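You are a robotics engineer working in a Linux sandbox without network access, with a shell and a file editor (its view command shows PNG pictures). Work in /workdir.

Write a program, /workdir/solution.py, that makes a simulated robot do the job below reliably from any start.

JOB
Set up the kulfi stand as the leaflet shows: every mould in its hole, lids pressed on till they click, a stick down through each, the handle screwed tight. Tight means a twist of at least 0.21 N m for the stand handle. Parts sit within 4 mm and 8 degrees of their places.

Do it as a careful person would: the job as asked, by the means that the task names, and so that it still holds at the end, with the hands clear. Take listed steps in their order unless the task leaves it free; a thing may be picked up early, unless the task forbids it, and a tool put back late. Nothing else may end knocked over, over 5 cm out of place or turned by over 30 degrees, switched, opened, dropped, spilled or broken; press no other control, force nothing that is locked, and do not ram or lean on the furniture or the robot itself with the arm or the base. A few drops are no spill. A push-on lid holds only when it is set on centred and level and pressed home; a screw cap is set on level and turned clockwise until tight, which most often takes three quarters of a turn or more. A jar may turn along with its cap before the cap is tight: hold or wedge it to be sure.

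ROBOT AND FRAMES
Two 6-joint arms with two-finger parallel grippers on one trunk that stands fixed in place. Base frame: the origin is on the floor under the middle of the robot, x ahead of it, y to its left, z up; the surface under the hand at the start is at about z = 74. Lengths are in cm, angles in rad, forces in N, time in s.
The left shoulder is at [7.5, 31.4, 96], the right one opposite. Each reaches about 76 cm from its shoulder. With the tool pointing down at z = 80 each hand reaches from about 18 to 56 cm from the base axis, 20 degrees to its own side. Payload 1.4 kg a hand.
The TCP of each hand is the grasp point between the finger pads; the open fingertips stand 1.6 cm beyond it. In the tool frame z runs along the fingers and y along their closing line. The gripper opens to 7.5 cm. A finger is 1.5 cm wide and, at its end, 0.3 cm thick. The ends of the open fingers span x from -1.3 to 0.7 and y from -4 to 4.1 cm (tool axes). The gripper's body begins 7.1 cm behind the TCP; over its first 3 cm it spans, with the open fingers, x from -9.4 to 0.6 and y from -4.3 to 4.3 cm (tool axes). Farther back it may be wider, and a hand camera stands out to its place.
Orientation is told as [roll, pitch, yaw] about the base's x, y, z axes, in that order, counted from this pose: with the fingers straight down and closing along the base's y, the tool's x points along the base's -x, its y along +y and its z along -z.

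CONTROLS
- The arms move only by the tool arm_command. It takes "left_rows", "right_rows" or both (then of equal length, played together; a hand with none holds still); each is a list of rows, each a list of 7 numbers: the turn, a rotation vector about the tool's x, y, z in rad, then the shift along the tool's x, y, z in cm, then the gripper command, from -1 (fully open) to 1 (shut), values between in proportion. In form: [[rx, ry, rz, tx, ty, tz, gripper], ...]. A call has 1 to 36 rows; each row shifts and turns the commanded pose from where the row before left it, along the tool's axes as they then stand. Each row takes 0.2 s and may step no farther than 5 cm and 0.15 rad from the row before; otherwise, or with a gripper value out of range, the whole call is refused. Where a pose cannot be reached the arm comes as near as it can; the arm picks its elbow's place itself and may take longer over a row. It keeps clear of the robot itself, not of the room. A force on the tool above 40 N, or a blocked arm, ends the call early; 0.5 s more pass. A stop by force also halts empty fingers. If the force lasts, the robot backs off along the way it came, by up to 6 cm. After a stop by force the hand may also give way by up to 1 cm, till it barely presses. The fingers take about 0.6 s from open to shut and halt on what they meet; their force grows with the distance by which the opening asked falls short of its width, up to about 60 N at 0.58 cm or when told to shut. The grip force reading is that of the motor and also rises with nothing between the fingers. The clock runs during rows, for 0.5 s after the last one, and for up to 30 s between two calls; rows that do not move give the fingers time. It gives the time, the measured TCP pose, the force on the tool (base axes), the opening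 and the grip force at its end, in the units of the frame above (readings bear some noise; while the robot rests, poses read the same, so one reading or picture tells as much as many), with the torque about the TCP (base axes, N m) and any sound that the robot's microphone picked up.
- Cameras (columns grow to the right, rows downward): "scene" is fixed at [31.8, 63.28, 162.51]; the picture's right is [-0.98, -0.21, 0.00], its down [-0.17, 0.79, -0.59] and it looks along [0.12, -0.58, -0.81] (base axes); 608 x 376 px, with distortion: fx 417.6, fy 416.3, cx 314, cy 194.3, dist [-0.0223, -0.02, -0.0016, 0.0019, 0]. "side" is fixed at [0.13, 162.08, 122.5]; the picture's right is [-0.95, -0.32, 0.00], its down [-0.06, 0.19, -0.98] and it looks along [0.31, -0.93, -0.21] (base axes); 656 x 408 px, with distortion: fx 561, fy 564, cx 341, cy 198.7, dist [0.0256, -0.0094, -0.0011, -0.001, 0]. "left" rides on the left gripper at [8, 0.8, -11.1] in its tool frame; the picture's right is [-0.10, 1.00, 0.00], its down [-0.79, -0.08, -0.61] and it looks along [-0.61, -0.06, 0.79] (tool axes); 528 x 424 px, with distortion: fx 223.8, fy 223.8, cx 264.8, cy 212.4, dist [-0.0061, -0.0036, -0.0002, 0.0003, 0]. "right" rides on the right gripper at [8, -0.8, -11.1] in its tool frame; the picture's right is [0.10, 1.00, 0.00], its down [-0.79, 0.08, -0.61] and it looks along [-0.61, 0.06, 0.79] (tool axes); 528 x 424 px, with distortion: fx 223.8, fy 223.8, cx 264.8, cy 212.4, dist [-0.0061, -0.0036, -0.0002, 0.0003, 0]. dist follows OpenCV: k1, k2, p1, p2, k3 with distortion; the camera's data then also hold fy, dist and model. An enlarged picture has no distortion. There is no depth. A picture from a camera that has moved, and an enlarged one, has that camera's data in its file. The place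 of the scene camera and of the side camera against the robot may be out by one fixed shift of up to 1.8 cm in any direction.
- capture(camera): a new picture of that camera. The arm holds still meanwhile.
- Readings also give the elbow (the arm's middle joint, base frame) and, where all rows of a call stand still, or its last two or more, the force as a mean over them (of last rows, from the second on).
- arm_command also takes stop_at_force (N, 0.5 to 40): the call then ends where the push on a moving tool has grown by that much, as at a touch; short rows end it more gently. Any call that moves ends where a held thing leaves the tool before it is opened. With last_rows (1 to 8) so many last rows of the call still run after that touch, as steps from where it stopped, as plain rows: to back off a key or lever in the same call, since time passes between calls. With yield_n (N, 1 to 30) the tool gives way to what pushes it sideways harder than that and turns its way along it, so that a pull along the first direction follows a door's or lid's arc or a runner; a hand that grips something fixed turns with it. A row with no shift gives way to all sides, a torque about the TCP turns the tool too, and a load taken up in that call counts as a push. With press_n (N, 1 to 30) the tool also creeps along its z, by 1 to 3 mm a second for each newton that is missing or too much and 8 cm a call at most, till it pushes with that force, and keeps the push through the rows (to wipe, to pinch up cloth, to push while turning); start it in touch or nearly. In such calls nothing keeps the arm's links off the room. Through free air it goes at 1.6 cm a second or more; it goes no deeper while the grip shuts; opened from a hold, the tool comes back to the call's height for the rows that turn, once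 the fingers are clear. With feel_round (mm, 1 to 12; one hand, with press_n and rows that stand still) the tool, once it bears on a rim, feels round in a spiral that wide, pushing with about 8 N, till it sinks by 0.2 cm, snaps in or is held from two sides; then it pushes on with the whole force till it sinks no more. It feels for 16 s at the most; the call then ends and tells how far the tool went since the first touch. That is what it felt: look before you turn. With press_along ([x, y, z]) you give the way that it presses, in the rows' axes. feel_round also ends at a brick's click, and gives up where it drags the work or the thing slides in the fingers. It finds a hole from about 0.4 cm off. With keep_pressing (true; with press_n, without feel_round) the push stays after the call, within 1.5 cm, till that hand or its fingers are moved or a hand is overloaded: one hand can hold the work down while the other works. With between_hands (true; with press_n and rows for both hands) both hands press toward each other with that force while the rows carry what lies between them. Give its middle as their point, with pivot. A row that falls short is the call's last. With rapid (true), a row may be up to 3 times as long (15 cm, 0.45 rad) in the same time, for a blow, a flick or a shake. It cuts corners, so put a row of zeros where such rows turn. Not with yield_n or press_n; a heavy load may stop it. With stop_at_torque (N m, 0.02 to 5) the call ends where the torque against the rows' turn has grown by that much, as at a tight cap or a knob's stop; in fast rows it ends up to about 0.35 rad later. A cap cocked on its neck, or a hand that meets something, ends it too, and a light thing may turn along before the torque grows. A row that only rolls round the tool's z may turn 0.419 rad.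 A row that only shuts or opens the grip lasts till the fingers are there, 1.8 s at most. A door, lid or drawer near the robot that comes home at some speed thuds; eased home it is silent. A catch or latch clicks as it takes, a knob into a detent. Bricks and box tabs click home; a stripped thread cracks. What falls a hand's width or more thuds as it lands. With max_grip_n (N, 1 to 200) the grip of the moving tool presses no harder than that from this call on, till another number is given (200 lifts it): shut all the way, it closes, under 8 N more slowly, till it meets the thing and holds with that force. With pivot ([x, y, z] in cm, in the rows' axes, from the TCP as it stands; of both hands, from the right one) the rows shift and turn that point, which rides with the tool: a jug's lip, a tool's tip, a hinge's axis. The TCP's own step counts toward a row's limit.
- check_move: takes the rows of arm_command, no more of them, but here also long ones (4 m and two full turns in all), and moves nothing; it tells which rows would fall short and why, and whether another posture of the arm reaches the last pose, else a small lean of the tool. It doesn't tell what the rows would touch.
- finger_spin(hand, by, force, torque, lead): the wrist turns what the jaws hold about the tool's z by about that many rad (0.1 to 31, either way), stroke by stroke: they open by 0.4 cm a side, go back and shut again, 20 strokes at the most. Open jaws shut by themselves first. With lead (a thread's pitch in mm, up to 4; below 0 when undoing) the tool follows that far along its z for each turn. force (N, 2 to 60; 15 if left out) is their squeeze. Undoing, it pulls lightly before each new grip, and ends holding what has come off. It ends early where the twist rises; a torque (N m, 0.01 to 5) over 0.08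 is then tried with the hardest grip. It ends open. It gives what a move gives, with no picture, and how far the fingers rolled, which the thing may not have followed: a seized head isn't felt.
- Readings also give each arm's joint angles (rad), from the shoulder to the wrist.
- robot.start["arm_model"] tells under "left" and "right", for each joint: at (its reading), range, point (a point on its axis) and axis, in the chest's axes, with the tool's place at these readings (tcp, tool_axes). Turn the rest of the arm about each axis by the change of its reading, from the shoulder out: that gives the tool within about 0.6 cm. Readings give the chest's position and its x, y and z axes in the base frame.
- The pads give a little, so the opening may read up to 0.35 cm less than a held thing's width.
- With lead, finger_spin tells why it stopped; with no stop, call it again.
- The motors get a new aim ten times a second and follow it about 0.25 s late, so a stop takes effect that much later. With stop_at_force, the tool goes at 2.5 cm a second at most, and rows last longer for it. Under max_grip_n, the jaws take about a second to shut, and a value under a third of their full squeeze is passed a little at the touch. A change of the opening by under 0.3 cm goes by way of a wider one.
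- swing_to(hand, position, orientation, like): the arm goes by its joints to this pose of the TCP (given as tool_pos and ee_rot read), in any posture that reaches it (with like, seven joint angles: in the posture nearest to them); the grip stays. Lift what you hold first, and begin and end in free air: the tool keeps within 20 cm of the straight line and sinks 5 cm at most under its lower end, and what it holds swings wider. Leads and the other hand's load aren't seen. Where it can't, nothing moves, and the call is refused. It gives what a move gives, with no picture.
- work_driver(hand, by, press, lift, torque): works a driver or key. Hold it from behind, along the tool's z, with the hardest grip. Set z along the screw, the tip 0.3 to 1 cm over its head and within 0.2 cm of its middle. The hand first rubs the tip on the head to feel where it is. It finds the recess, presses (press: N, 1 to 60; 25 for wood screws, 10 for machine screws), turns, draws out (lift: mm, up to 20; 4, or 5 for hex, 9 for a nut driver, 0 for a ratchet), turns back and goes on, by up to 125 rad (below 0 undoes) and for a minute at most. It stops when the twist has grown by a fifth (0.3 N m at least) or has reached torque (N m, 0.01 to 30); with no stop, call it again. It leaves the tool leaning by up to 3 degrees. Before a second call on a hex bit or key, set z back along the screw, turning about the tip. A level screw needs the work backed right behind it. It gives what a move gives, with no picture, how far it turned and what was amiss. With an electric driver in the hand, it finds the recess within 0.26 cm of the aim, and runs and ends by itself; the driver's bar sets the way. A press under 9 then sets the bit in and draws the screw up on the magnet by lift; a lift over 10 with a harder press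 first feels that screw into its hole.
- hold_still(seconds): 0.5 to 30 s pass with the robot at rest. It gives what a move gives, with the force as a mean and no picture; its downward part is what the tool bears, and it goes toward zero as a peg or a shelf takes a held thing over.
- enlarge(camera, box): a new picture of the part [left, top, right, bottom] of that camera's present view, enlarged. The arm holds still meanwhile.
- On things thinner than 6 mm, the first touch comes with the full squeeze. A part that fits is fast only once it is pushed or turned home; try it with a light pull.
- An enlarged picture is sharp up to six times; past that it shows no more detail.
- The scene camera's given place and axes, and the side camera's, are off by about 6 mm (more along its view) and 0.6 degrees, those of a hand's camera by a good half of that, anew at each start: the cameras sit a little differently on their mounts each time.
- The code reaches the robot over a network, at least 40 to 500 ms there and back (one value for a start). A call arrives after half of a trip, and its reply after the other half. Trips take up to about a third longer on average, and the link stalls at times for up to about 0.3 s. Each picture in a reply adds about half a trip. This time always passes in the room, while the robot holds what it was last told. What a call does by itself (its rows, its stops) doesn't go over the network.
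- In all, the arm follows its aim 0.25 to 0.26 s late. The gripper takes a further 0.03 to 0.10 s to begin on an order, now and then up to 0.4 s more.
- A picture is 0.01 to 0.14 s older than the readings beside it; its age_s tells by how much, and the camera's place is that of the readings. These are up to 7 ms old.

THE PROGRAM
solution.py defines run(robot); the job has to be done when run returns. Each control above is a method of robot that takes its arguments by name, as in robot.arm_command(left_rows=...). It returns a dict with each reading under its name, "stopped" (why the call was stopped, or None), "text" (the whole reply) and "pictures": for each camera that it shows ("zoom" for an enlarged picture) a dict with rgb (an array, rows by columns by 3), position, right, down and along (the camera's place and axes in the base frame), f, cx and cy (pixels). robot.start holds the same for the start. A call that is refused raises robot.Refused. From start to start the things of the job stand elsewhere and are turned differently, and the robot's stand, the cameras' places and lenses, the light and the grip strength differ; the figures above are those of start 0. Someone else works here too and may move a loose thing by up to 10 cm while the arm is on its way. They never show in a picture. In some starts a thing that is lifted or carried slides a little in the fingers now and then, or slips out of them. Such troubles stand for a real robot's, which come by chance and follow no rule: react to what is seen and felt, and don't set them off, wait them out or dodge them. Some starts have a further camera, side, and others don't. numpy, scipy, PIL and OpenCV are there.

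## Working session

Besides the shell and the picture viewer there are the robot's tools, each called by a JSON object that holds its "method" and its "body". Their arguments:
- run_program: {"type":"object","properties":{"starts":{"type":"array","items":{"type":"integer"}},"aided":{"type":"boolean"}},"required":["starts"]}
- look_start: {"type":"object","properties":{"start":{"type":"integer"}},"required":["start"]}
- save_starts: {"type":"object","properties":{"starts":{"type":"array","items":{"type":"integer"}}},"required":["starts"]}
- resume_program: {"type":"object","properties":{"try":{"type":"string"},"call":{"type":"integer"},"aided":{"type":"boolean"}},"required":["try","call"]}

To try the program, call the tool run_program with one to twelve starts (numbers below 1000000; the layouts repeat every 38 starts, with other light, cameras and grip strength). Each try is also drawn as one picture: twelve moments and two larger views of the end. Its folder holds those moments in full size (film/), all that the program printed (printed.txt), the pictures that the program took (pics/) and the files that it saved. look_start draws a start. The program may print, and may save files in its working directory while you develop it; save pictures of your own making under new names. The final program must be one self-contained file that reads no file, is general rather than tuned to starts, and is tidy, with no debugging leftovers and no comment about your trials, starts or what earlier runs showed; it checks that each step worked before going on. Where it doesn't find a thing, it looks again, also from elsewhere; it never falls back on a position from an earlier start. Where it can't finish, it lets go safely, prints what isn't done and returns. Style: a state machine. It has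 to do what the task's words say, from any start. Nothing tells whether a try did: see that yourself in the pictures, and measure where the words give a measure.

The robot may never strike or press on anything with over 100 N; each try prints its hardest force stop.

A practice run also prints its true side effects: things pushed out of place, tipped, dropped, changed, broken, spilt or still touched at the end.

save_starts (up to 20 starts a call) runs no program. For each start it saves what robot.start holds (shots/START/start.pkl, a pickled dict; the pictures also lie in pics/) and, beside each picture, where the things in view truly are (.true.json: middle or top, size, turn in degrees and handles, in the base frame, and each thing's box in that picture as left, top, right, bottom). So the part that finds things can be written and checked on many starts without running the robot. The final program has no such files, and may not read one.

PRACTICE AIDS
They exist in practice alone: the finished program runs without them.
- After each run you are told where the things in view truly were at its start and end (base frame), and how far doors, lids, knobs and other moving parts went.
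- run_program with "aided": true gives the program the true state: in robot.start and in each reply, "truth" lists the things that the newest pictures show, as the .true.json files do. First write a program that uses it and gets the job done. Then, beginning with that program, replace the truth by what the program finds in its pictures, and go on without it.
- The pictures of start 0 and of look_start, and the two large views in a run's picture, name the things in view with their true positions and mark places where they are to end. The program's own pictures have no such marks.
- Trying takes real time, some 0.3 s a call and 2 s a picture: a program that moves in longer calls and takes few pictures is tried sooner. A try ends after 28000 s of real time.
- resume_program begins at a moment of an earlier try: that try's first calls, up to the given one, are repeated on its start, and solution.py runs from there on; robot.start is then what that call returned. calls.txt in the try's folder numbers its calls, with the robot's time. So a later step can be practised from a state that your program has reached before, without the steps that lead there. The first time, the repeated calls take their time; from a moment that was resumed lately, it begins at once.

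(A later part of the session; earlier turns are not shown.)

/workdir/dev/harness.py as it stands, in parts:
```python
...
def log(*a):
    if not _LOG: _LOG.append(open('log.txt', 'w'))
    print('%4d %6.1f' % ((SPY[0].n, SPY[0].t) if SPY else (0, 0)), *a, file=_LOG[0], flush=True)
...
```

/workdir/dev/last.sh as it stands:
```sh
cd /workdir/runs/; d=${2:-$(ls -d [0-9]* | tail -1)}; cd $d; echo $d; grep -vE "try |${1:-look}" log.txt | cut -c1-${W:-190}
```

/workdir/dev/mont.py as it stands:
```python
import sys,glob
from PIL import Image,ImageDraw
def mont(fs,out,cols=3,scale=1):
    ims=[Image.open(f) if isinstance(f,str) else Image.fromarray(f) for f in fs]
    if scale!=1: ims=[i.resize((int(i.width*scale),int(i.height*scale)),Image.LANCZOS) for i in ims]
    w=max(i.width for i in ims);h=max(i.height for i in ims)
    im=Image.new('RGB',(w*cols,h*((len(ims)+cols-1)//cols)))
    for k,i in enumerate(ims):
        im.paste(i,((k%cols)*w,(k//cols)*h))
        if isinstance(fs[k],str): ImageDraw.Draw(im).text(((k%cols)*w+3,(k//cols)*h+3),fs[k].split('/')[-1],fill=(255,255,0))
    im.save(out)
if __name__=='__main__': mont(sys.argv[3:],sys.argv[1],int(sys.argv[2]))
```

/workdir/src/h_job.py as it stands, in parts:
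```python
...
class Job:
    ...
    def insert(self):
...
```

View /workdir/runs/022_start0/ov/0081.jpg

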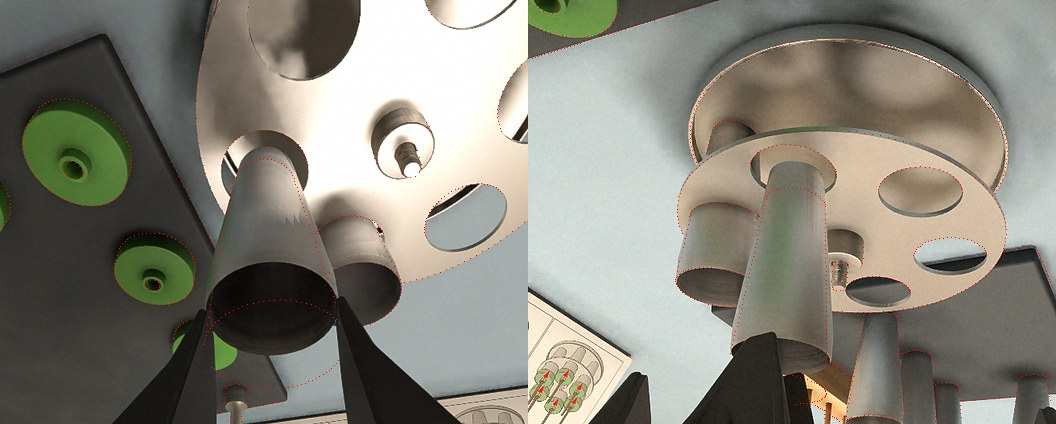

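```bash
cd /workdir && W=200 bash dev/last.sh "STATE" 022_start5 | awk '$1>=185' ; W=200 bash dev/last.sh "STATE|look" 022_start21 | awk '$1>=255' | head -120
```

```text
 186  233.2    look ['right', 'left'] lid 0.62 group 0.68 lid:0.62 lid:0.77 pla:0.65 wid:0.96 sta:0.63 han:0.77 nar:0.84 mou:0.67 mou:0.73 mou:0.60 mou:0.82 mou:0.70 sti:-0.27
 186  233.2    aim lid [ 0.21 -0.13  1.85] tilt 1.0 in hand [-0.09 -0.    0.41]
 187  234.8      settle [-0.04  0.02  0.08] [ 0.93  5.61 -0.45 -6.88  1.46  1.01]
 189  234.8    look ['right', 'left'] lid 0.60 group 0.67 lid:0.60 lid:0.77 pla:0.68 wid:0.96 sta:0.69 han:0.66 nar:0.83 mou:0.53 mou:0.65 mou:0.63 mou:0.81
 189  234.8    aim lid [0.08 0.   0.32] tilt 0.2 in hand [-0.11 -0.01  0.42]
 190  237.5    [arm_command] stopped=None ['heard: snap']
 190  237.5    in lid 1.2 [ 0.13  0.16 -0.94] [3.1 2.5 1.1]
 191  239.5    press 8 [ 0.07  0.11 -1.09] [-3.2 -3.6  7.3]
 196  243.8    look ['right', 'left'] lid 0.62 group 0.67 lid:0.62 lid:0.76 lid:0.84 pla:0.66 wid:0.97 sta:0.64 han:0.67 nar:0.85 mou:0.42 mou:0.68 mou:0.63 mou:0.79
 196  243.8 seated lid [0.01 0.01 0.04] miss 0.02 tilt 0.7
 196  243.8 choose lid [ 34.84 -24.4   75.16] right 20.0
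 196  243.8 TROUBLE pick the right hand cannot reach [42.6 10.  85.7]
 199  247.8 choose lid [ 35.1  -16.52  75.2 ] right 20.0
 199  247.8 TROUBLE pick the right hand cannot reach [42.7 10.  85.7]
 202  250.4 TROUBLE recover the right hand cannot reach [42.7 10.  85.7]
 205  253.5 TROUBLE recover the right hand cannot reach [42.6  9.9 85.7]
 208  256.1 TROUBLE recover the right hand cannot reach [42.5  9.8 85.7]
 211  258.9 TROUBLE recover the right hand cannot reach [42.4  9.7 85.7]
 214  261.5 TROUBLE recover the right hand cannot reach [42.3  9.6 85.7]
 256  360.6 seated lid [-0.1   0.01  0.05] miss 0.11 tilt 1.2
 256  360.6 choose lid [ 40.12 -11.12  75.22] right 14.0
 259  366.7      settle [-0.16 -0.15 -0.06] [-1.23  5.42  0.12 -7.4  -1.07  0.36]
 260  367.6      settle [0.01 0.07 0.13] [-3.05  4.21  3.89 -7.24 -2.55  2.99]
 261  369.3    grip lid 4.9 26.2
 265  373.4    aim lid [-0.06 -0.18  1.82] tilt 0.6 in hand [-0.1  -0.07  0.38]
 266  375.9      settle [-0.01  0.   -0.06] [-3.05  4.21  3.89 -7.24 -2.55  2.99]
 268  375.9    aim lid [ 0.   -0.03  0.47] tilt 0.3 in hand [-0.11 -0.07  0.38]
 269  379.3    in lid 1.2 [ 0.14  0.05 -0.9 ] [-0.8  2.8  2.7]
 270  381.2    [arm_command] stopped=None ['heard: snap']
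 270  381.2    press 8 [ 0.04 -0.05 -1.08] [2.4 3.1 7.9]
 275  386.0 seated lid [0.03 0.05 0.05] miss 0.07 tilt 1.1
 275  386.0 choose lid [ 48.11 -11.01  75.21] right 14.0
 278  392.7      settle [-1.29 -0.42 -1.34] [-3.05  4.21  3.89 -7.24 -2.55  2.99]
 279  393.8      settle [-1.32 -0.32 -1.21] [-1.83 19.24 11.15  5.02 -5.8   1.92]
 280  394.9      settle [-1.28 -0.33 -1.13] [ -1.65  33.47  15.95  21.04 -14.49   3.52]
 281  395.8      settle [-1.28 -0.3  -1.06] [ -1.85  40.    24.42  33.06 -23.35   5.47]
 282  396.7      settle [-0.66 -0.07 -0.7 ] [ -1.48  40.    29.47  40.   -31.49   7.3 ]
 283  397.6      settle [-0.71 -0.09 -0.7 ] [ -0.43  40.    32.74  40.   -36.39   7.8 ]
 284  398.9    [arm_command] stopped=stopped in row 1 (right hand): the force on the tool passed its limit at 40 N (the readings are from after the stop); the commanded pose is now the measured one ['
 284  398.9      settle [0.71 0.33 0.28] [  0.99  40.    34.77  40.   -40.     7.37]
 284  398.9 TROUBLE pick the fingers did not get down to the lid
 285  399.8    [arm_command] stopped=None ['stops so far: 1, the hardest at 40 N']
 286  400.9    [arm_command] stopped=None ['stops so far: 1, the hardest at 40 N']
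 287  402.3    [arm_command] stopped=None ['stops so far: 1, the hardest at 40 N']
 288  404.8    [arm_command] stopped=None ['stops so far: 1, the hardest at 40 N']
 289  404.8 choose lid [ 48.2 -11.   75.2] right 14.0
 290  408.3    [arm_command] stopped=None ['stops so far: 1, the hardest at 40 N']
 292  410.5    [arm_command] stopped=None ['stops so far: 1, the hardest at 40 N']
 292  410.5      settle [ 0.06 -0.65 -0.7 ] [  2.03  40.    17.21  40.   -37.22   8.56]
 293  411.4    [arm_command] stopped=None ['stops so far: 1, the hardest at 40 N']
 293  411.4      settle [-0.4  -0.54 -0.53] [ -0.7   40.    27.12  26.98 -24.09   0.96]
 294  412.3    [arm_command] stopped=None ['stops so far: 1, the hardest at 40 N']
 294  412.3      settle [-0.45 -0.36 -0.47] [ -2.28  40.    27.36  35.91 -17.5   -2.19]
 295  413.2    [arm_command] stopped=None ['stops so far: 1, the hardest at 40 N']
 295  413.2      settle [-0.52 -0.23 -0.43] [ -2.54  40.    29.18  40.   -13.85  -4.05]
 296  414.1    [arm_command] stopped=None ['stops so far: 1, the hardest at 40 N']
 296  414.1      settle [-0.5  -0.22 -0.42] [ -2.85  40.    29.14  40.   -14.48  -1.7 ]
 297  415.1    [arm_command] stopped=None ['stops so far: 1, the hardest at 40 N']
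 297  415.1      settle [-0.5  -0.22 -0.42] [ -3.18  40.    29.14  40.   -15.17   0.66]
 298  416.0    [arm_command] stopped=None ['stops so far: 1, the hardest at 40 N']
 298  416.0      settle [-0.49 -0.25 -0.42] [ -3.51  40.    29.14  40.   -15.86   3.02]
 298  416.0 TROUBLE pick the fingers did not get down to the lid
 299  417.9    [arm_command] stopped=None ['stops so far: 1, the hardest at 40 N']
 300  419.0    [arm_command] stopped=None ['stops so far: 1, the hardest at 40 N']
 301  420.3    [arm_command] stopped=None ['stops so far: 1, the hardest at 40 N']
 302  422.9    [arm_command] stopped=None ['stops so far: 1, the hardest at 40 N']
 303  422.9 choose lid [ 48.24 -11.03  75.2 ] right 14.0
 304  426.4    [arm_command] stopped=None ['stops so far: 1, the hardest at 40 N']
 306  428.6    [arm_command] stopped=None ['stops so far: 1, the hardest at 40 N']
 306  428.6      settle [3.02 1.06 0.46] [ -4.45  40.    30.34  40.   -18.31   0.53]
 306  428.6 TROUBLE pick the fingers did not get down to the lid
 307  429.9    [arm_command] stopped=None ['stops so far: 1, the hardest at 40 N']
 308  431.1    [arm_command] stopped=None ['stops so far: 1, the hardest at 40 N']
 309  432.6    [arm_command] stopped=None ['stops so far: 1, the hardest at 40 N']
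 310  434.9    [arm_command] stopped=None ['stops so far: 1, the hardest at 40 N']
 311  434.9 choose lid [ 48.2  -10.97  75.2 ] right 14.0
 312  438.4    [arm_command] stopped=None ['stops so far: 1, the hardest at 40 N']
 314  440.6    [arm_command] stopped=None ['stops so far: 1, the hardest at 40 N']
 314  440.6      settle [2.98 1.11 0.41] [ -4.45  40.    30.34  40.   -18.31   0.53]
 314  440.6 TROUBLE pick the fingers did not get down to the lid
 315  441.9    [arm_command] stopped=None ['stops so far: 1, the hardest at 40 N']
 316  443.1    [arm_command] stopped=None ['stops so far: 1, the hardest at 40 N']
 317  444.6    [arm_command] stopped=None ['stops so far: 1, the hardest at 40 N']
 318  446.9    [arm_command] stopped=None ['stops so far: 1, the hardest at 40 N']
 319  446.9 choose lid [ 48.2 -11.   75.2] right 14.0
 320  450.5    [arm_command] stopped=None ['stops so far: 1, the hardest at 40 N']
 322  452.6    [arm_command] stopped=None ['stops so far: 1, the hardest at 40 N']
 322  452.6      settle [2.98 1.02 0.45] [ -4.45  40.    30.34  40.   -18.31   0.53]
 322  452.6 TROUBLE pick the fingers did not get down to the lid
 323  454.0    [arm_command] stopped=None ['stops so far: 1, the hardest at 40 N']
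 324  455.1    [arm_command] stopped=None ['stops so far: 1, the hardest at 40 N']
 325  456.6    [arm_command] stopped=None ['stops so far: 1, the hardest at 40 N']
 326  458.9    [arm_command] stopped=None ['stops so far: 1, the hardest at 40 N']
 327  458.9 choose lid [ 48.23 -11.04  75.2 ] right 14.0
 328  462.5    [arm_command] stopped=None ['stops so far: 1, the hardest at 40 N']
 330  464.7    [arm_command] stopped=None ['stops so far: 1, the hardest at 40 N']
 330  464.7      settle [2.98 1.06 0.44] [ -4.45  40.    30.34  40.   -18.31   0.53]
 330  464.7 TROUBLE pick the fingers did not get down to the lid
 331  466.0    [arm_command] stopped=None ['stops so far: 1, the hardest at 40 N']
 332  467.1    [arm_command] stopped=None ['stops so far: 1, the hardest at 40 N']
 333  468.6    [arm_command] stopped=None ['stops so far: 1, the hardest at 40 N']
 334  471.0    [arm_command] stopped=None ['stops so far: 1, the hardest at 40 N']
 335  471.0 choose lid [ 48.18 -10.99  75.2 ] right 14.0
 336  474.5    [arm_command] stopped=None ['stops so far: 1, the hardest at 40 N']
 338  476.7    [arm_command] stopped=None ['stops so far: 1, the hardest at 40 N']
 338  476.7      settle [2.98 1.06 0.46] [ -4.45  40.    30.34  40.   -18.31   0.53]
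 338  476.7 TROUBLE pick the fingers did not get down to the lid
```

View /workdir/runs/022_start21/film.png

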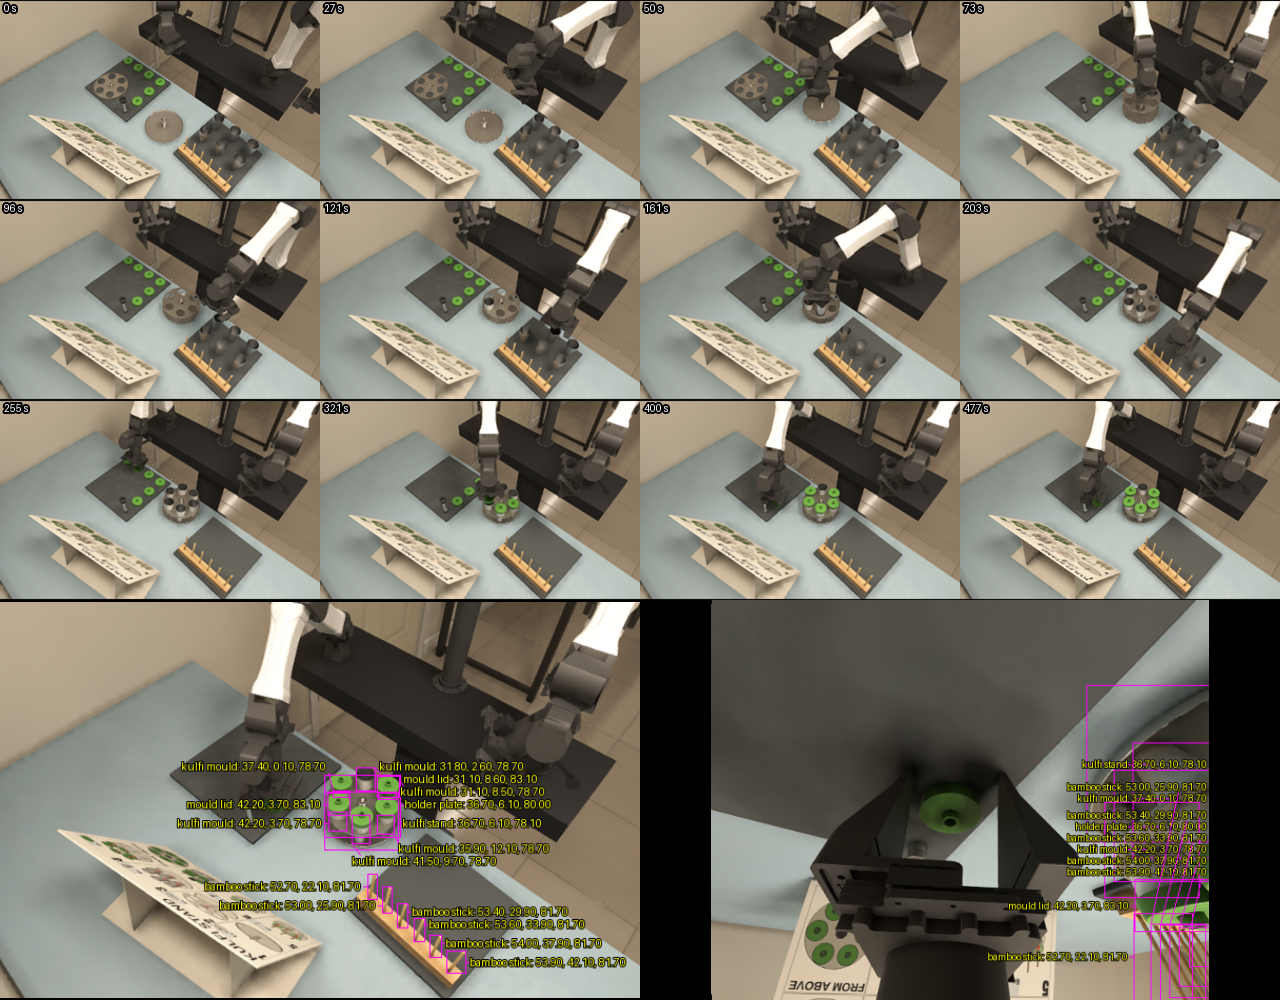

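```bash
cd /workdir/runs/022_start12/ov && python /workdir/dev/mont.py /tmp/m.jpg 3 0278.jpg 0292.jpg 0462.jpg 0469.jpg 0471.jpg 0480.jpg 0490.jpg 0492.jpg
```

```text
(no output)
```

View /tmp/m.jpg

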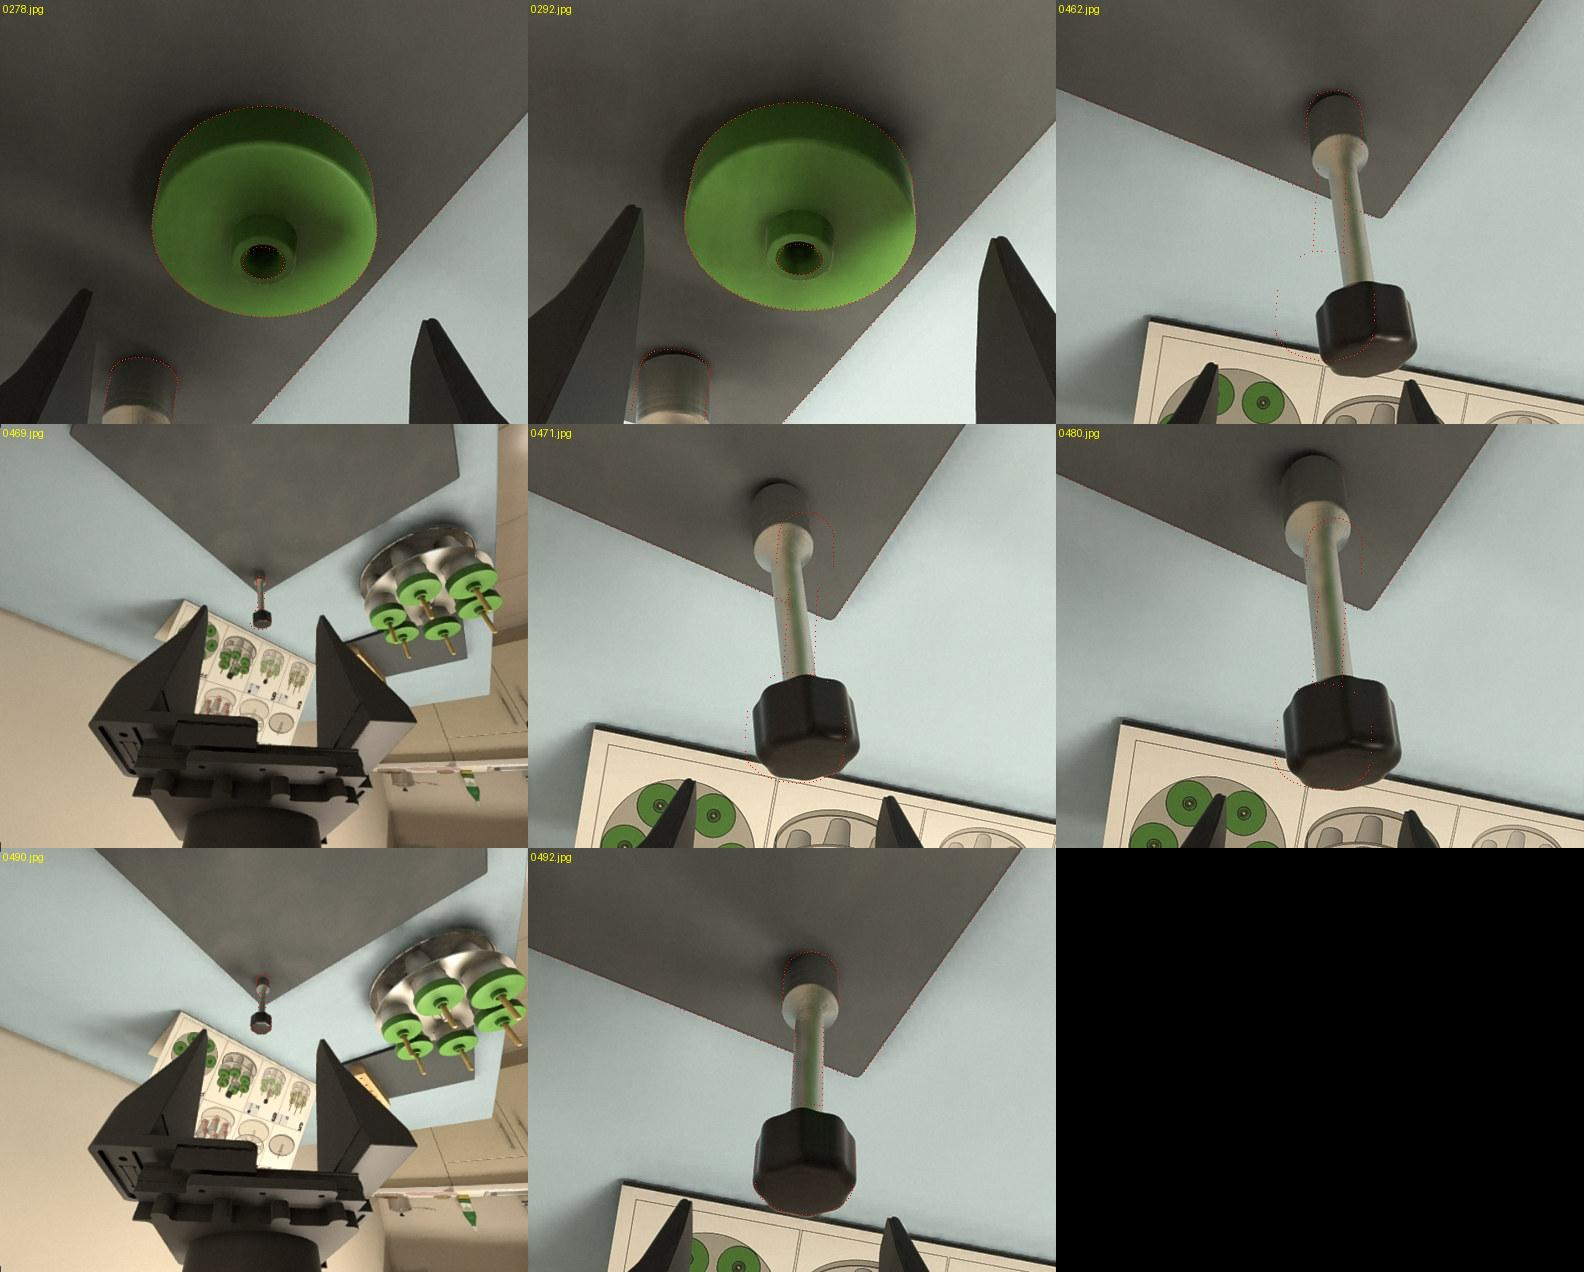

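```bash
cd /workdir && cat > dev/tr.py <<'E'
import sys,pickle,numpy as np
np.set_printoptions(precision=2,suppress=True,linewidth=200)
def load(d):
    f=open('/workdir/runs/%s/calls.pkl'%d,'rb'); out=[]
    while True:
        try: out.append(pickle.load(f))
        except EOFError: return out
if __name__=='__main__':
    C=load(sys.argv[1]); a,b=int(sys.argv[2]),int(sys.argv[3]); key=sys.argv[4]
    last=None
    for i in range(a,min(b,len(C))):
        n,k,r=C[i]
        if 'truth' in r and n in('enlarge','capture'):
            s=[(t.get('middle'),t.get('turn',t.get('turned'))) for t in r['truth'] if key in t['name']]
            if s!=last: print(i,round(r.get('time',0),1),n,s)
            last=s
E
python - <<'E'
import sys; sys.path.insert(0,'dev')
from tr import *
C=load('022_start12'); print(C[462][2].get('truth',[None])[:2])
E
python dev/tr.py 022_start12 500 650 "stand"; W=150 bash dev/last.sh "STATE" 022_start12 | awk '$1>=570 && $1<=606'
```

```text
[{'name': 'kulfi stand', 'centre': [37.8, 5.0, 78.1], 'size': [17.2, 17.2, 8.2], 'yaw': -100.0, 'tilt': 0, 'foot_top_z': [74.0, 82.2]}, {'name': 'holder plate', 'centre': [37.8, 5.0, 80.0], 'size': [17.2, 17.2, 1.6], 'yaw': -24.0, 'tilt': 0, 'foot_top_z': [79.2, 80.8]}]
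502 0 enlarge [(None, None)]
 570  703.9    look ['left', 'right'] handle 0.77 group 0.64 lid:0.58 lid:0.60 lid:0.68 lid:0.70 lid:0.76 pla:0.56 sta:-0.01 nar:0.94 mou:0.33 mou:0.4
 571  705.8      settle [0.1  0.01 0.06] [ -6.66 -20.46  15.79  -6.46  -7.13  -3.9 ]
 574  714.3 stroke 6 gap 0.44 -1.47 2.85 [ 0.7 -4.4 15.4] [-0.41 -0.17  0.02]
 579  719.3    look ['left', 'right'] handle 0.79 group 0.64 lid:0.56 lid:0.61 lid:0.69 lid:0.71 lid:0.77 pla:0.58 sta:0.05 nar:0.94 mou:0.30 mou:0.43
 580  721.2      settle [ 0.08  0.02 -0.03] [ -6.66 -20.46  15.79  -6.46  -7.13  -3.9 ]
 583  730.0 stroke 7 gap 0.36 -1.46 2.81 [-3.5 -1.4 13.6] [-0.61 -0.84  0.06]
 588  734.9    look ['left', 'right'] handle 0.74 group 0.29 lid:0.39 lid:0.07 lid:0.10 lid:0.69 lid:0.23 pla:0.37 sta:0.10 nar:0.91 mou:0.37 mou:0.40
 588  734.9 TROUBLE screw the stand is not where it was
 593  740.6    regain 0.56 [38.55  6.49 73.96] [0. 0. 0.] 0.621436360969777
 600  755.5    look ['left', 'right'] handle 0.76 group 0.67 lid:0.68 lid:0.65 lid:0.67 lid:0.67 lid:0.83 pla:0.65 sta:0.32 nar:0.94 mou:0.33 mou:0.21
 601  757.6      settle [-0.03  0.03 -0.49] [ -6.66 -20.46  15.79  -6.46  -7.13  -3.9 ]
 602  758.4      settle [-0.   -0.   -0.04] [ -8.1  -13.78  18.84 -11.11  -9.84  -7.76]
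 605  765.5 stroke 9 gap 0.31 -1.47 2.81 [-7.3  0.1 11.9] [-0.48 -0.56  0.12]
```

```bash
cd /workdir && python - <<'E'
import re,glob,numpy as np
np.set_printoptions(precision=2,suppress=True,linewidth=200)
from collections import defaultdict
F=defaultdict(list);N=defaultdict(list)
for f in glob.glob('runs/022*/log.txt'):
    prev=False;st=None;n=0
    for l in open(f):
        if 'STATE' in l: st=l.split()[-1]
        if ' settle ' in l:
            m=np.array(re.findall(r'\[([^\]]*)\]',l)[0].split(),float)
            if not prev: F[st].append(m); n=0
            prev=True;n+=1
        else:
            if prev: N[pst].append(n)
            prev=False
        pst=st
for k,v in F.items():
    v=np.array(v); print(k,len(v),'lat',np.percentile(np.linalg.norm(v[:,:2],axis=1),[50,80,90,100]),'z',np.percentile(v[:,2],[0,10,50,90,100]),np.bincount(N[k]))
E
```

```text
pick 63 lat [0.21 0.56 1.28 3.2 ] z [-1.34 -0.52 -0.21  0.25  0.46] [ 0 22 27  5  4  1  2  2]
aim 59 lat [0.13 0.18 0.27 0.41] z [-0.44 -0.17  0.05  0.33  0.51] [ 0 26 14 11  2  0  3  3]
screw 11 lat [0.08 0.17 0.17 0.3 ] z [-0.49 -0.04  0.03  0.07  0.32] [0 7 3 0 1]
```

```bash
cd /workdir && sed -i "s/t.get('middle'),t.get('turn',t.get('turned'))/t.get('centre'),t.get('yaw'),t.get('tilt')/" dev/tr.py && python dev/tr.py 022_start12 1 650 "stand"; python dev/tr.py 022_start0 70 90 "mould" | cut -c1-400; grep -n "settle" runs/022_start{12,5}/log.txt | awk '{print $2,$4,$5,$6,$7,$8}' | awk '{printf "%s | ", $0} END {print ""}' | cut -c1-3000
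```

```text
2 0 capture [([52.2, 4.2, 78.1], -90.0, 0)]
26 0 enlarge [([37.2, 5.4, 79.1], -100.0, 3)]
30 0 enlarge [([37.8, 5.0, 78.1], -100.0, 0)]
532 0 enlarge [([38.1, 5.2, 78.1], -102.0, 0)]
551 0 enlarge [([38.4, 5.4, 78.1], -105.0, 0)]
560 0 enlarge [([38.5, 5.5, 78.1], -106.0, 0)]
569 0 enlarge [([38.6, 5.5, 78.1], -106.0, 0)]
578 0 enlarge [([38.7, 5.6, 78.1], -107.0, 0)]
587 0 enlarge [([38.9, 5.9, 78.1], -109.0, 0)]
609 0 enlarge [([39.0, 5.9, 78.1], -109.0, 0)]
619 0 enlarge [([39.0, 6.0, 78.1], -110.0, 0)]
628 0 enlarge [([39.1, 6.0, 78.1], -110.0, 0)]
645 0 enlarge [([39.5, 6.3, 78.1], -112.0, 0)]
72 0 enlarge [([36.2, 39.6, 79.6], -89.0, 0), ([45.3, 2.4, 78.7], -132.0, 1), ([36.7, 23.3, 79.6], -89.0, 0), ([44.7, 39.9, 79.6], -89.0, 0), ([45.0, 31.7, 79.6], -89.0, 0), ([45.2, 23.5, 79.6], -89.0, 0), ([37.7, -9.5, 76.2], -92.0, 0), ([37.5, -17.3, 76.2], -92.0, 0)]
80 0 enlarge [([36.2, 39.6, 79.6], -89.0, 0), ([45.3, 2.4, 78.7], -132.0, 1), ([39.8, -0.1, 84.0], -88.0, 0), ([44.7, 39.9, 79.6], -89.0, 0), ([45.0, 31.7, 79.6], -89.0, 0), ([45.2, 23.5, 79.6], -89.0, 0), ([37.7, -9.5, 76.2], -92.0, 0), ([37.5, -17.3, 76.2], -92.0, 0)]
85 0 enlarge [([36.2, 39.6, 79.6], -89.0, 0), ([45.3, 2.4, 78.7], -132.0, 1), ([39.8, -0.2, 84.1], -88.0, 0), ([44.7, 39.9, 79.6], -89.0, 0), ([45.0, 31.7, 79.6], -89.0, 0), ([45.2, 23.5, 79.6], -89.0, 0), ([37.7, -9.5, 76.2], -92.0, 0), ([37.5, -17.3, 76.2], -92.0, 0)]
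21 settle [-0.18 -0.14 -0.26] [0. | 22 settle [-0.03 -0.07 -0.13] [ | 34 settle [-0.16 -0.14 -0.27] [0. | 35 settle [-0.07 -0.09 -0.09] [-1.27 | 41 settle [0.01 0.24 0.46] [-1.27 | 42 settle [0.05 0.2 0.43] [ | 43 settle [0.04 0.21 0.41] [ | 44 settle [0.09 0.11 0.34] [ | 45 settle [0.07 0.11 0.21] [ | 46 settle [0.08 0.03 0.14] [ | 49 settle [0.06 0.02 0.08] [ | 50 settle [-0.02 -0.06 -0.11] [ | 51 settle [-0.02 -0.02 0.04] [ | 61 settle [ 0. -0.01 -0.1 | 67 settle [ 0.02 -0.06 -0.24] | 68 settle [-0.06 -0. -0.05] [ | 79 settle [-0.08 0.02 -0.05] [ | 85 settle [0.15 0.05 0.21] [ | 86 settle [ 0. -0.14 0.31] | 87 settle [ 0.01 -0.03 0.17] | 98 settle [-0.13 -0.07 -0.35] [ | 99 settle [-0.05 0.06 -0.21] [-1.59 | 100 settle [0.08 0.06 0.03] [-4.59 | 106 settle [-0.14 0.1 0.08] [-4.59 | 117 settle [-0.11 -0.02 -0.06] [-4.59 | 123 settle [0.08 0.1 0.19] [-4.59 | 126 settle [ 0.04 -0.1 0.43] | 127 settle [0.01 0.04 0.1 ] | 138 settle [-0.1 0.19 -0.26] [-2.81 | 139 settle [ 0.1 0.04 -0.02] | 145 settle [-0.03 -0.02 -0.08] [-4.73 | 156 settle [-0.08 0.01 -0.2 ] | 157 settle [ 0.1 -0.02 0.2 | 158 settle [0.12 0.03 0.16] [-2.16 | 159 settle [ 0.09 -0.02 0.13] | 165 settle [-0.15 -0.07 -0.22] [-1.64 | 166 settle [-0.11 -0.04 -0.07] [ | 178 settle [-0.23 -0.07 -0.02] [0. | 179 settle [-0.03 0.03 0.07] [-0.72 | 185 settle [-0.13 0.27 -0.17] [-0.72 | 186 settle [-0.02 0.07 0.02] [ | 189 settle [-0.01 -0.07 0.01] [ | 199 settle [-0.08 0.02 -0.15] [ | 200 settle [ 0.03 -0.08 0.06] | 206 settle [-0.04 0.03 0.51] [ | 207 settle [-0.06 0.08 0.4 ] | 208 settle [0.05 0.06 0.16] [ | 211 settle [ 0.02 -0.02 -0.06] | 221 settle [-0.21 -0.2 -0.27] [ | 222 settle [-0.01 -0.1 -0.15] [ | 228 settle [-0.07 0.09 -0.31] [ | 229 settle [0.02 0.06 0.06] [ | 241 settle [ 0.05 -0.1 -0.03] | 247 settle [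 0.09 0.06 -0.07] | 250 settle [ 0.04 -0.02 -0.06] | 260 settle [ 0.14 -0.16 -0.08] | 261 settle [ 0.07 -0. 0.04] | 267 settle [0. 0.12 0.05] [ | 279 settle [-0.94 -0.24 -1.09] [ | 280 settle [-1.01 -0.31 -1.03] [ | 281 settle [-1.21 -0.22 -0.97] [ | 282 settle [0.1 0.12 0.42] [ | 283 settle [0.11 0.12 0.4 ] | 284 settle [0.15 0.09 0.36] [ | 285 settle [0.45 0.16 0.36] [ | 293 settle [1.44 0.39 0.39] [ | 294 settle [1.31 0.38 0.38] [ | 295 settle [ 0.23 -0.03 0.33] | 296 settle [-0.31 -0.18 0.12] [ | 297 settle [-0.17 -0.16 0.27] [ | 298 settle [-0.12 -0.11 0.28] [ | 299 settle [0.18 0.04 0.11] [ | 305 settle [-0.06 -0.05 -0.44] [ | 306 settle [-0.06 -0.06 -0.15] [-0.22 | 309 settle [-0.1 -0.07 -0.16] [-0.22 | 310 settle [0.02 0.09 0.1 ] | 321 settle [-0.22 0.23 -0.21] [ | 322 settle [0.1 0.12 0.13] [-2.92 | 323 settle [0.06 0.03 0.29] [ | 324 settle [-0.01 -0. 0.12] [ | 330 settle [-0.19 0.01 -0.09] [ | 333 settle [-0.15 0.03 -0.14] [ | 334 settle [0.04 0.1 0.28] [ | 335 settle [-0.07 0.08 -0.16] [-5.08 | 336 settle [ 0.11 -0.06 0.18] | 337 settle [-0.08 -0.08 -0.12] [-3.22 | 338 settle [-0.09 -0.06 -0.08] [-4.44 | 339 settle [ 0.2 -0.04 0.22] | 348 settle [ 0.08 -0.08 -0.28] | 34
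```

```bash
cd /workdir && python - <<'E'
import sys; sys.path.insert(0,'dev')
from tr import *
C=load('022_start0')
for i in range(76,86):
    n,k,r=C[i]
    print(i,n,len(k.get('left_rows',[])),{a:b for a,b in k.items() if 'rows' not in a},r.get('time'),r.get('left_tool_pos'),r.get('left_gripper_width'),r.get('left_grip_force'),r.get('left_contact_force'))
print(C[79][2]['text'])
E
python - <<'E'
from PIL import Image
import glob
print(sorted(glob.glob('/workdir/runs/022_start0/pics/*'))[-40:])
E
```

```text
76 arm_command 5 {} 98.6 [36.66, 22.77, 84.47] 6.19 0.0 [-0.6, -0.6, 1.1]
77 arm_command 2 {'max_grip_n': 20} 101.0 [36.56, 22.77, 84.37] 4.25 17.9 [0.9, 0.2, 1.1]
78 arm_command 2 {} 101.9 [36.45, 22.79, 86.08] 4.18 14.1 [-0.5, 0.2, -2.1]
79 arm_command 16 {} 105.7 [39.18, -1.55, 90.75] 4.14 18.0 [0.2, 1.7, 0.7]
80 enlarge 0 {'camera': 'left', 'box': [127, 33, 390, 244]} None None None None None
81 enlarge 0 {'camera': 'right', 'box': [166, 67, 326, 195]} None None None None None
82 arm_command 1 {} 107.3 [39.18, -1.55, 90.75] 4.14 17.4 [-1.5, -0.3, 0.1]
83 arm_command 2 {} 108.3 [39.19, -1.54, 90.75] 4.14 17.5 [0.4, 0.0, 0.1]
84 arm_command 6 {} 110.1 [39.16, -1.66, 90.82] 4.14 17.0 [0.4, -0.1, -0.1]
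85 enlarge 0 {'camera': 'left', 'box': [128, 32, 392, 243]} None None None None None
time: 105.7
left_tool_pos: [39.18, -1.55, 90.75]
left_ee_rot: [-0.042, -0.323, -0.224]
left_contact_force: [0.2, 1.7, 0.7]
left_mean force: [-1.25, 1.28, 0.34]
left_ft_torque: [0.0, -0.01, -0.02]
left_gripper_width: 4.14
left_grip_force: 18.0
left_joint angles: [0.759, 0.614, 0.0, 1.3, 0.925, 1.696, 0.51]
left_elbow: [18.49, 18.2, 117.61]
right_tool_pos: [29.67, -14.56, 97.19]
right_ee_rot: [0.011, -0.686, 1.025]
right_contact_force: [0.5, 0.2, 0.4]
right_mean force: [0.47, 0.55, 0.55]
right_ft_torque: [0.02, -0.02, -0.03]
right_gripper_width: 7.49
right_grip_force: 0.0
right_joint angles: [0.431, -0.353, 0.0, 2.236, 0.668, 1.199, -0.483]
right_elbow: [-0.5, -33.01, 120.79]
left joints allow a turn about the tool's z of: [2.618, -1.571]
chest position: [-0.01, -0.01, 96.0]
chest axes: [[1.0, 0.0, 0.0], [0.0, 1.0, 0.0], [0.0, 0.0, 1.0]]
['/workdir/runs/022_start0/pics/077_zoom.json', '/workdir/runs/022_start0/pics/077_zoom.png', '/workdir/runs/022_start0/pics/079_zoom.json', '/workdir/runs/022_start0/pics/079_zoom.png', '/workdir/runs/022_start0/pics/080_zoom.json', '/workdir/runs/022_start0/pics/080_zoom.png', '/workdir/runs/022_start0/pics/086_zoom.json', '/workdir/runs/022_start0/pics/086_zoom.png', '/workdir/runs/022_start0/pics/087_zoom.json', '/workdir/runs/022_start0/pics/087_zoom.png', '/workdir/runs/022_start0/pics/090_zoom.json', '/workdir/runs/022_start0/pics/090_zoom.png', '/workdir/runs/022_start0/pics/096_zoom.json', '/workdir/runs/022_start0/pics/096_zoom.png', '/workdir/runs/022_start0/pics/097_zoom.json', '/workdir/runs/022_start0/pics/097_zoom.png', '/workdir/runs/022_start0/pics/102_zoom.json', '/workdir/runs/022_start0/pics/102_zoom.png', '/workdir/runs/022_start0/pics/103_zoom.json',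 '/workdir/runs/022_start0/pics/103_zoom.png', '/workdir/runs/022_start0/pics/108_zoom.json', '/workdir/runs/022_start0/pics/108_zoom.png', '/workdir/runs/022_start0/pics/109_zoom.json', '/workdir/runs/022_start0/pics/109_zoom.png', '/workdir/runs/022_start0/pics/113_zoom.json', '/workdir/runs/022_start0/pics/113_zoom.png', '/workdir/runs/022_start0/pics/114_zoom.json', '/workdir/runs/022_start0/pics/114_zoom.png', '/workdir/runs/022_start0/pics/119_zoom.json', '/workdir/runs/022_start0/pics/119_zoom.png', '/workdir/runs/022_start0/pics/120_zoom.json', '/workdir/runs/022_start0/pics/120_zoom.png', '/workdir/runs/022_start0/pics/124_zoom.json', '/workdir/runs/022_start0/pics/124_zoom.png', '/workdir/runs/022_start0/pics/125_zoom.json', '/workdir/runs/022_start0/pics/125_zoom.png', '/workdir/runs/022_start0/pics/130_zoom.json', '/workdir/runs/022_start0/pics/130_zoom.png', '/workdir/runs/022_start0/pics/131_zoom.json', '/workdir/runs/022_start0/pics/131_zoom.png']
```

```bash
cd /workdir && python - <<'E'
import re,glob,numpy as np
from collections import defaultdict
S=defaultdict(list)
for f in glob.glob('runs/02[12]*/log.txt'):
    st=None
    for l in open(f):
        if 'STATE' in l: st=l.split()[-1]
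        m=re.search(r"look \[.*\] (\w+) (-?[\d.]+) group (-?[\d.]+)",l)
        if m: S[st,m[1]].append((float(m[2]),float(m[3])))
for k,v in sorted(S.items()):
    v=np.array(v); print(k,len(v),np.sort(v[:,0])[:8],np.median(v[:,0]).round(2),'| group',np.sort(v[:,1])[:3])
E
cat dev/sub.py; sed -n 1,200p dev/mock.py
```

```text
('aim', 'handle') 2 [0.71 0.75] 0.73 | group [0.77 0.77]
('aim', 'lid') 24 [0.4  0.43 0.44 0.44 0.44 0.45 0.46 0.47] 0.55 | group [0.62 0.67 0.67]
('aim', 'mould') 46 [0.2  0.21 0.21 0.22 0.22 0.23 0.23 0.45] 0.64 | group [0.7  0.71 0.71]
('aim', 'plate') 8 [0.85 0.86 0.87 0.87 0.87 0.88 0.89 0.89] 0.87 | group [0.8  0.81 0.81]
('aim', 'stick') 12 [0.38 0.4  0.55 0.56 0.56 0.59 0.65 0.66] 0.62 | group [0.72 0.72 0.72]
('pick', 'handle') 4 [0.2  0.26 0.3  0.7 ] 0.28 | group [0. 0. 0.]
('pick', 'lid') 20 [0.75 0.76 0.78 0.78 0.78 0.79 0.79 0.8 ] 0.8 | group [0. 0. 0.]
('pick', 'mould') 20 [0.64 0.65 0.66 0.67 0.67 0.68 0.69 0.7 ] 0.71 | group [0. 0. 0.]
('pick', 'plate') 4 [0.98 0.98 0.98 0.99] 0.98 | group [0. 0. 0.]
('pick', 'stand') 5 [-0.08  0.32  0.82  0.85  0.88] 0.82 | group [0. 0. 0.]
('pick', 'stick') 6 [0.59 0.6  0.61 0.61 0.62 0.64] 0.61 | group [0. 0. 0.]
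('release', 'handle') 1 [0.76] 0.76 | group [0.77]
('release', 'lid') 12 [0.6  0.62 0.7  0.7  0.71 0.71 0.71 0.74] 0.71 | group [0.65 0.67 0.67]
('release', 'mould') 19 [0.68 0.69 0.71 0.71 0.72 0.72 0.72 0.73] 0.74 | group [0.64 0.65 0.65]
('release', 'plate') 4 [0.82 0.82 0.82 0.83] 0.82 | group [0.54 0.63 0.65]
('release', 'stick') 6 [0.5  0.61 0.72 0.79 0.81 0.82] 0.76 | group [0.67 0.69 0.7 ]
('screw', 'handle') 12 [0.54 0.61 0.74 0.74 0.76 0.76 0.77 0.77] 0.76 | group [0.29 0.38 0.4 ]
('set_down_stand', 'stand') 8 [0.78 0.83 0.85 0.85 0.85 0.87 0.88 0.9 ] 0.85 | group [0. 0. 0.]
def sub(f,a,b):
    f='/workdir/src/'+f if '/' not in f else f
    s=open(f).read(); assert s.count(a)==1,(f,a,s.count(a)); open(f,'w').write(s.replace(a,b))
def between(f,a,b,new):
    f='/workdir/src/'+f; s=open(f).read(); i=s.index(a); j=s.index(b,i) if b else len(s); open(f,'w').write(s[:i]+new+s[j:])
# offline kinematic mock: real survey replay, then a perfect robot and blind vision
import sys,json,os,pickle; sys.path.insert(0,'/workdir/dev')
from replay import *
os.makedirs('/tmp/mock',exist_ok=True); os.chdir('/tmp/mock')
A=sys.argv[1:]; s=int(A[0]); V='v' in A
exec(source('harness.py',*[a for a in A if a.endswith('.py')]))
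def log(*a):
    if V and 'settle' not in str(a[0]) and 'look' not in str(a[0]): print('%4d %5.0f'%(M.n,M.t),*a)
class Mock:
    n=0;t=0;pics=0
    class Refused(Exception): pass
    def reply(s,text=''):
        r={'stopped':None,'text':text,'time':s.t}
        for h in (job.left,job.right):
            p=s.cmd[h.side]; q=np.zeros(7); q[Hand.JOINTS]=h.solve(p,lambda q:h.forward(q)[0])[0]
            r.update({h.side+'_tool_pos':p.p,h.side+'_ee_rot':Rotation.from_matrix(p.R@TOOL_DOWN.T).as_euler('xyz'),h.side+'_joint angles':q,h.side+'_gripper_width':s.w[h.side],h.side+'_contact_force':[0,0,0],h.side+'_mean force':[0,0,0],h.side+'_ft_torque':[0,0,0.5*(job.strokes>10)],h.side+'_grip_force':0})
        return r
    def arm_command(s,**k):
        s.n+=1; s.t+=0.65
        for side in ('left','right'):
            for row in k.get(side+'_rows',[]):
                assert length(row[3:6])<=5 and length(row[:3])<=0.15 or (length(row[:2])<1e-9 and abs(row[2])<0.419),row
                if job_state[0]!='press_home' and not (job_state[0]=='screw' and row[6]==1 and length(row[3:6])>1e-6): s.cmd[side]=s.cmd[side]@Pose(row[3:6],turn_by(row[:3]))
                s.t+=0.2
                s.w[side]=GRASPS[job.part.kind].width-0.1 if row[6]==1 else (1-row[6])*OPEN/2
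        return s.reply('heard: snap' if job_state[0]=='press_home' else '')
    def finger_spin(s,**k): s.n+=1; return s.reply('the twist reached')
    def capture(s,camera,box=None):
        s.n+=1; s.pics+=1; h=getattr(job,camera); c=s.cmd[camera]@h.mount
        p=dict(s.start['pictures'][camera],position=c.p,right=c.R[:,0],down=c.R[:,1],along=c.R[:,2]); return {'pictures':{camera:p,'zoom':p}}
    enlarge=capture
M=Mock(); robot=Loose(f'/workdir/runs/010_start{s}'); M.start=robot.start
job=Job(robot); cache=f'/tmp/mock/{s}.pkl'
if os.path.exists(cache):
    B,E,T=pickle.load(open(cache,'rb'))
    for k,p,R in B: job.world.add(Body(k,Pose(p,R)),[0.1]*3+[0.01]*3)
    for h,e,t in zip(job.world.hands,E,T): h.errors=e; h.tips=Pose(*t)
else:
    job.survey(); pickle.dump(([(b.kind,b.p,b.pose.R) for b in job.world.bodies],[h.errors for h in job.world.hands],[(h.tips.p,h.tips.R) for h in job.world.hands]),open(cache,'wb'))
def fit(self,views,bodies=None,**k):
    for b in self.bodies: b.support,b.shown=0.9,50
World.fit=World.judge=fit
M.cmd={h.side:h.command for h in (job.left,job.right)}; M.w={'left':7.5,'right':7.5}; job.left.robot=job.right.robot=job.robot=M
SPY.append(M); M.truth=[]
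state='choose'; job_state=[state]
while state!='done':
    job_state[0]=state; checkpoint(job,state); state=job.step(state)
print(s,'calls',M.n,'pics',M.pics,'time',round(M.t),'due',job.due())
```

```bash
cd /workdir && grep -E "stand 0\.|stand -0|try stand|grip stand|^ +[0-9]+ +[0-9.]+ stand" runs/022_start21/log.txt | cut -c1-200 | head; grep -E "look .* (stick|lid) 0\.(3|4[0-4])" runs/022*/log.txt | cut -c1-110
```

```text
   2    2.1    try stand 0.72 [45.5  8.1 74. ] -> [45.49  8.11 74.  ] 0.72 28
  11   18.1    recognise stand 0.69 [47.37  9.48 74.  ] [47.37  7.38 74.  ]
  20   32.4    look ['left'] stand -0.08 group 0.00 lid:0.81 lid:0.82 pla:0.94 wid:0.94 sta:-0.08 han:0.64 nar:0.76
  25   38.5    try stand 0.78 [43.27  7.63 74.  ] -> [43.51  7.63 74.  ] 0.75 32
  27   41.2    look ['left'] stand 0.88 group 0.00 lid:0.82 lid:0.79 pla:0.89 wid:0.91 nar:0.82 sta:0.88
  30   47.1    grip stand 0.77 33.7
  33   50.2    look ['left'] stand 0.83 group 0.00 lid:0.69 lid:0.76 lid:0.82 lid:0.78 pla:0.94 wid:0.87 nar:0.84 sta:0.83
  37   56.2    look ['left'] stand 0.87 group 0.00 lid:0.83 lid:0.80 lid:0.75 pla:0.98 wid:0.88 nar:0.82 sta:0.87
  37   56.2 stand [36.22  6.18 73.99] [37.    5.66 74.  ]
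runs/022_start12/log.txt: 266  328.7    look ['right', 'left'] lid 0.44 group 0.78 lid:0.71 lid:0.82 lid:0.86 
runs/022_start12/log.txt: 269  330.4    look ['right', 'left'] lid 0.40 group 0.77 lid:0.72 lid:0.80 lid:0.84 
runs/022_start12/log.txt: 376  457.1    look ['left', 'right'] stick 0.38 group 0.76 lid:0.80 lid:0.86 lid:0.8
runs/022_start12/log.txt: 379  459.3    look ['left', 'right'] stick 0.40 group 0.74 lid:0.78 lid:0.83 lid:0.8
runs/022_start21/log.txt: 244  346.6    look ['right', 'left'] lid 0.43 group 0.69 lid:0.58 lid:0.28 lid:0.84 
runs/022_start21/log.txt: 247  348.9    look ['right', 'left'] lid 0.44 group 0.62 lid:0.39 lid:-0.03 lid:0.76
runs/022_start21/log.txt: 268  375.9    look ['right', 'left'] lid 0.44 group 0.75 lid:0.74 lid:0.59 lid:0.82 
```

```bash
cd /workdir/runs && grep -E "stand 0\.32" 02[12]*/log.txt | cut -c1-150; python /workdir/dev/mont.py /tmp/m.jpg 1 022_start12/ov/0269.jpg 022_start12/ov/0379.jpg 022_start21/ov/0247.jpg
```

```text
022_start0/log.txt:  20   28.9    look ['left'] stand 0.32 group 0.00 lid:0.84 lid:0.80 pla:0.93 wid:0.92 sta:0.32 nar:0.84
```

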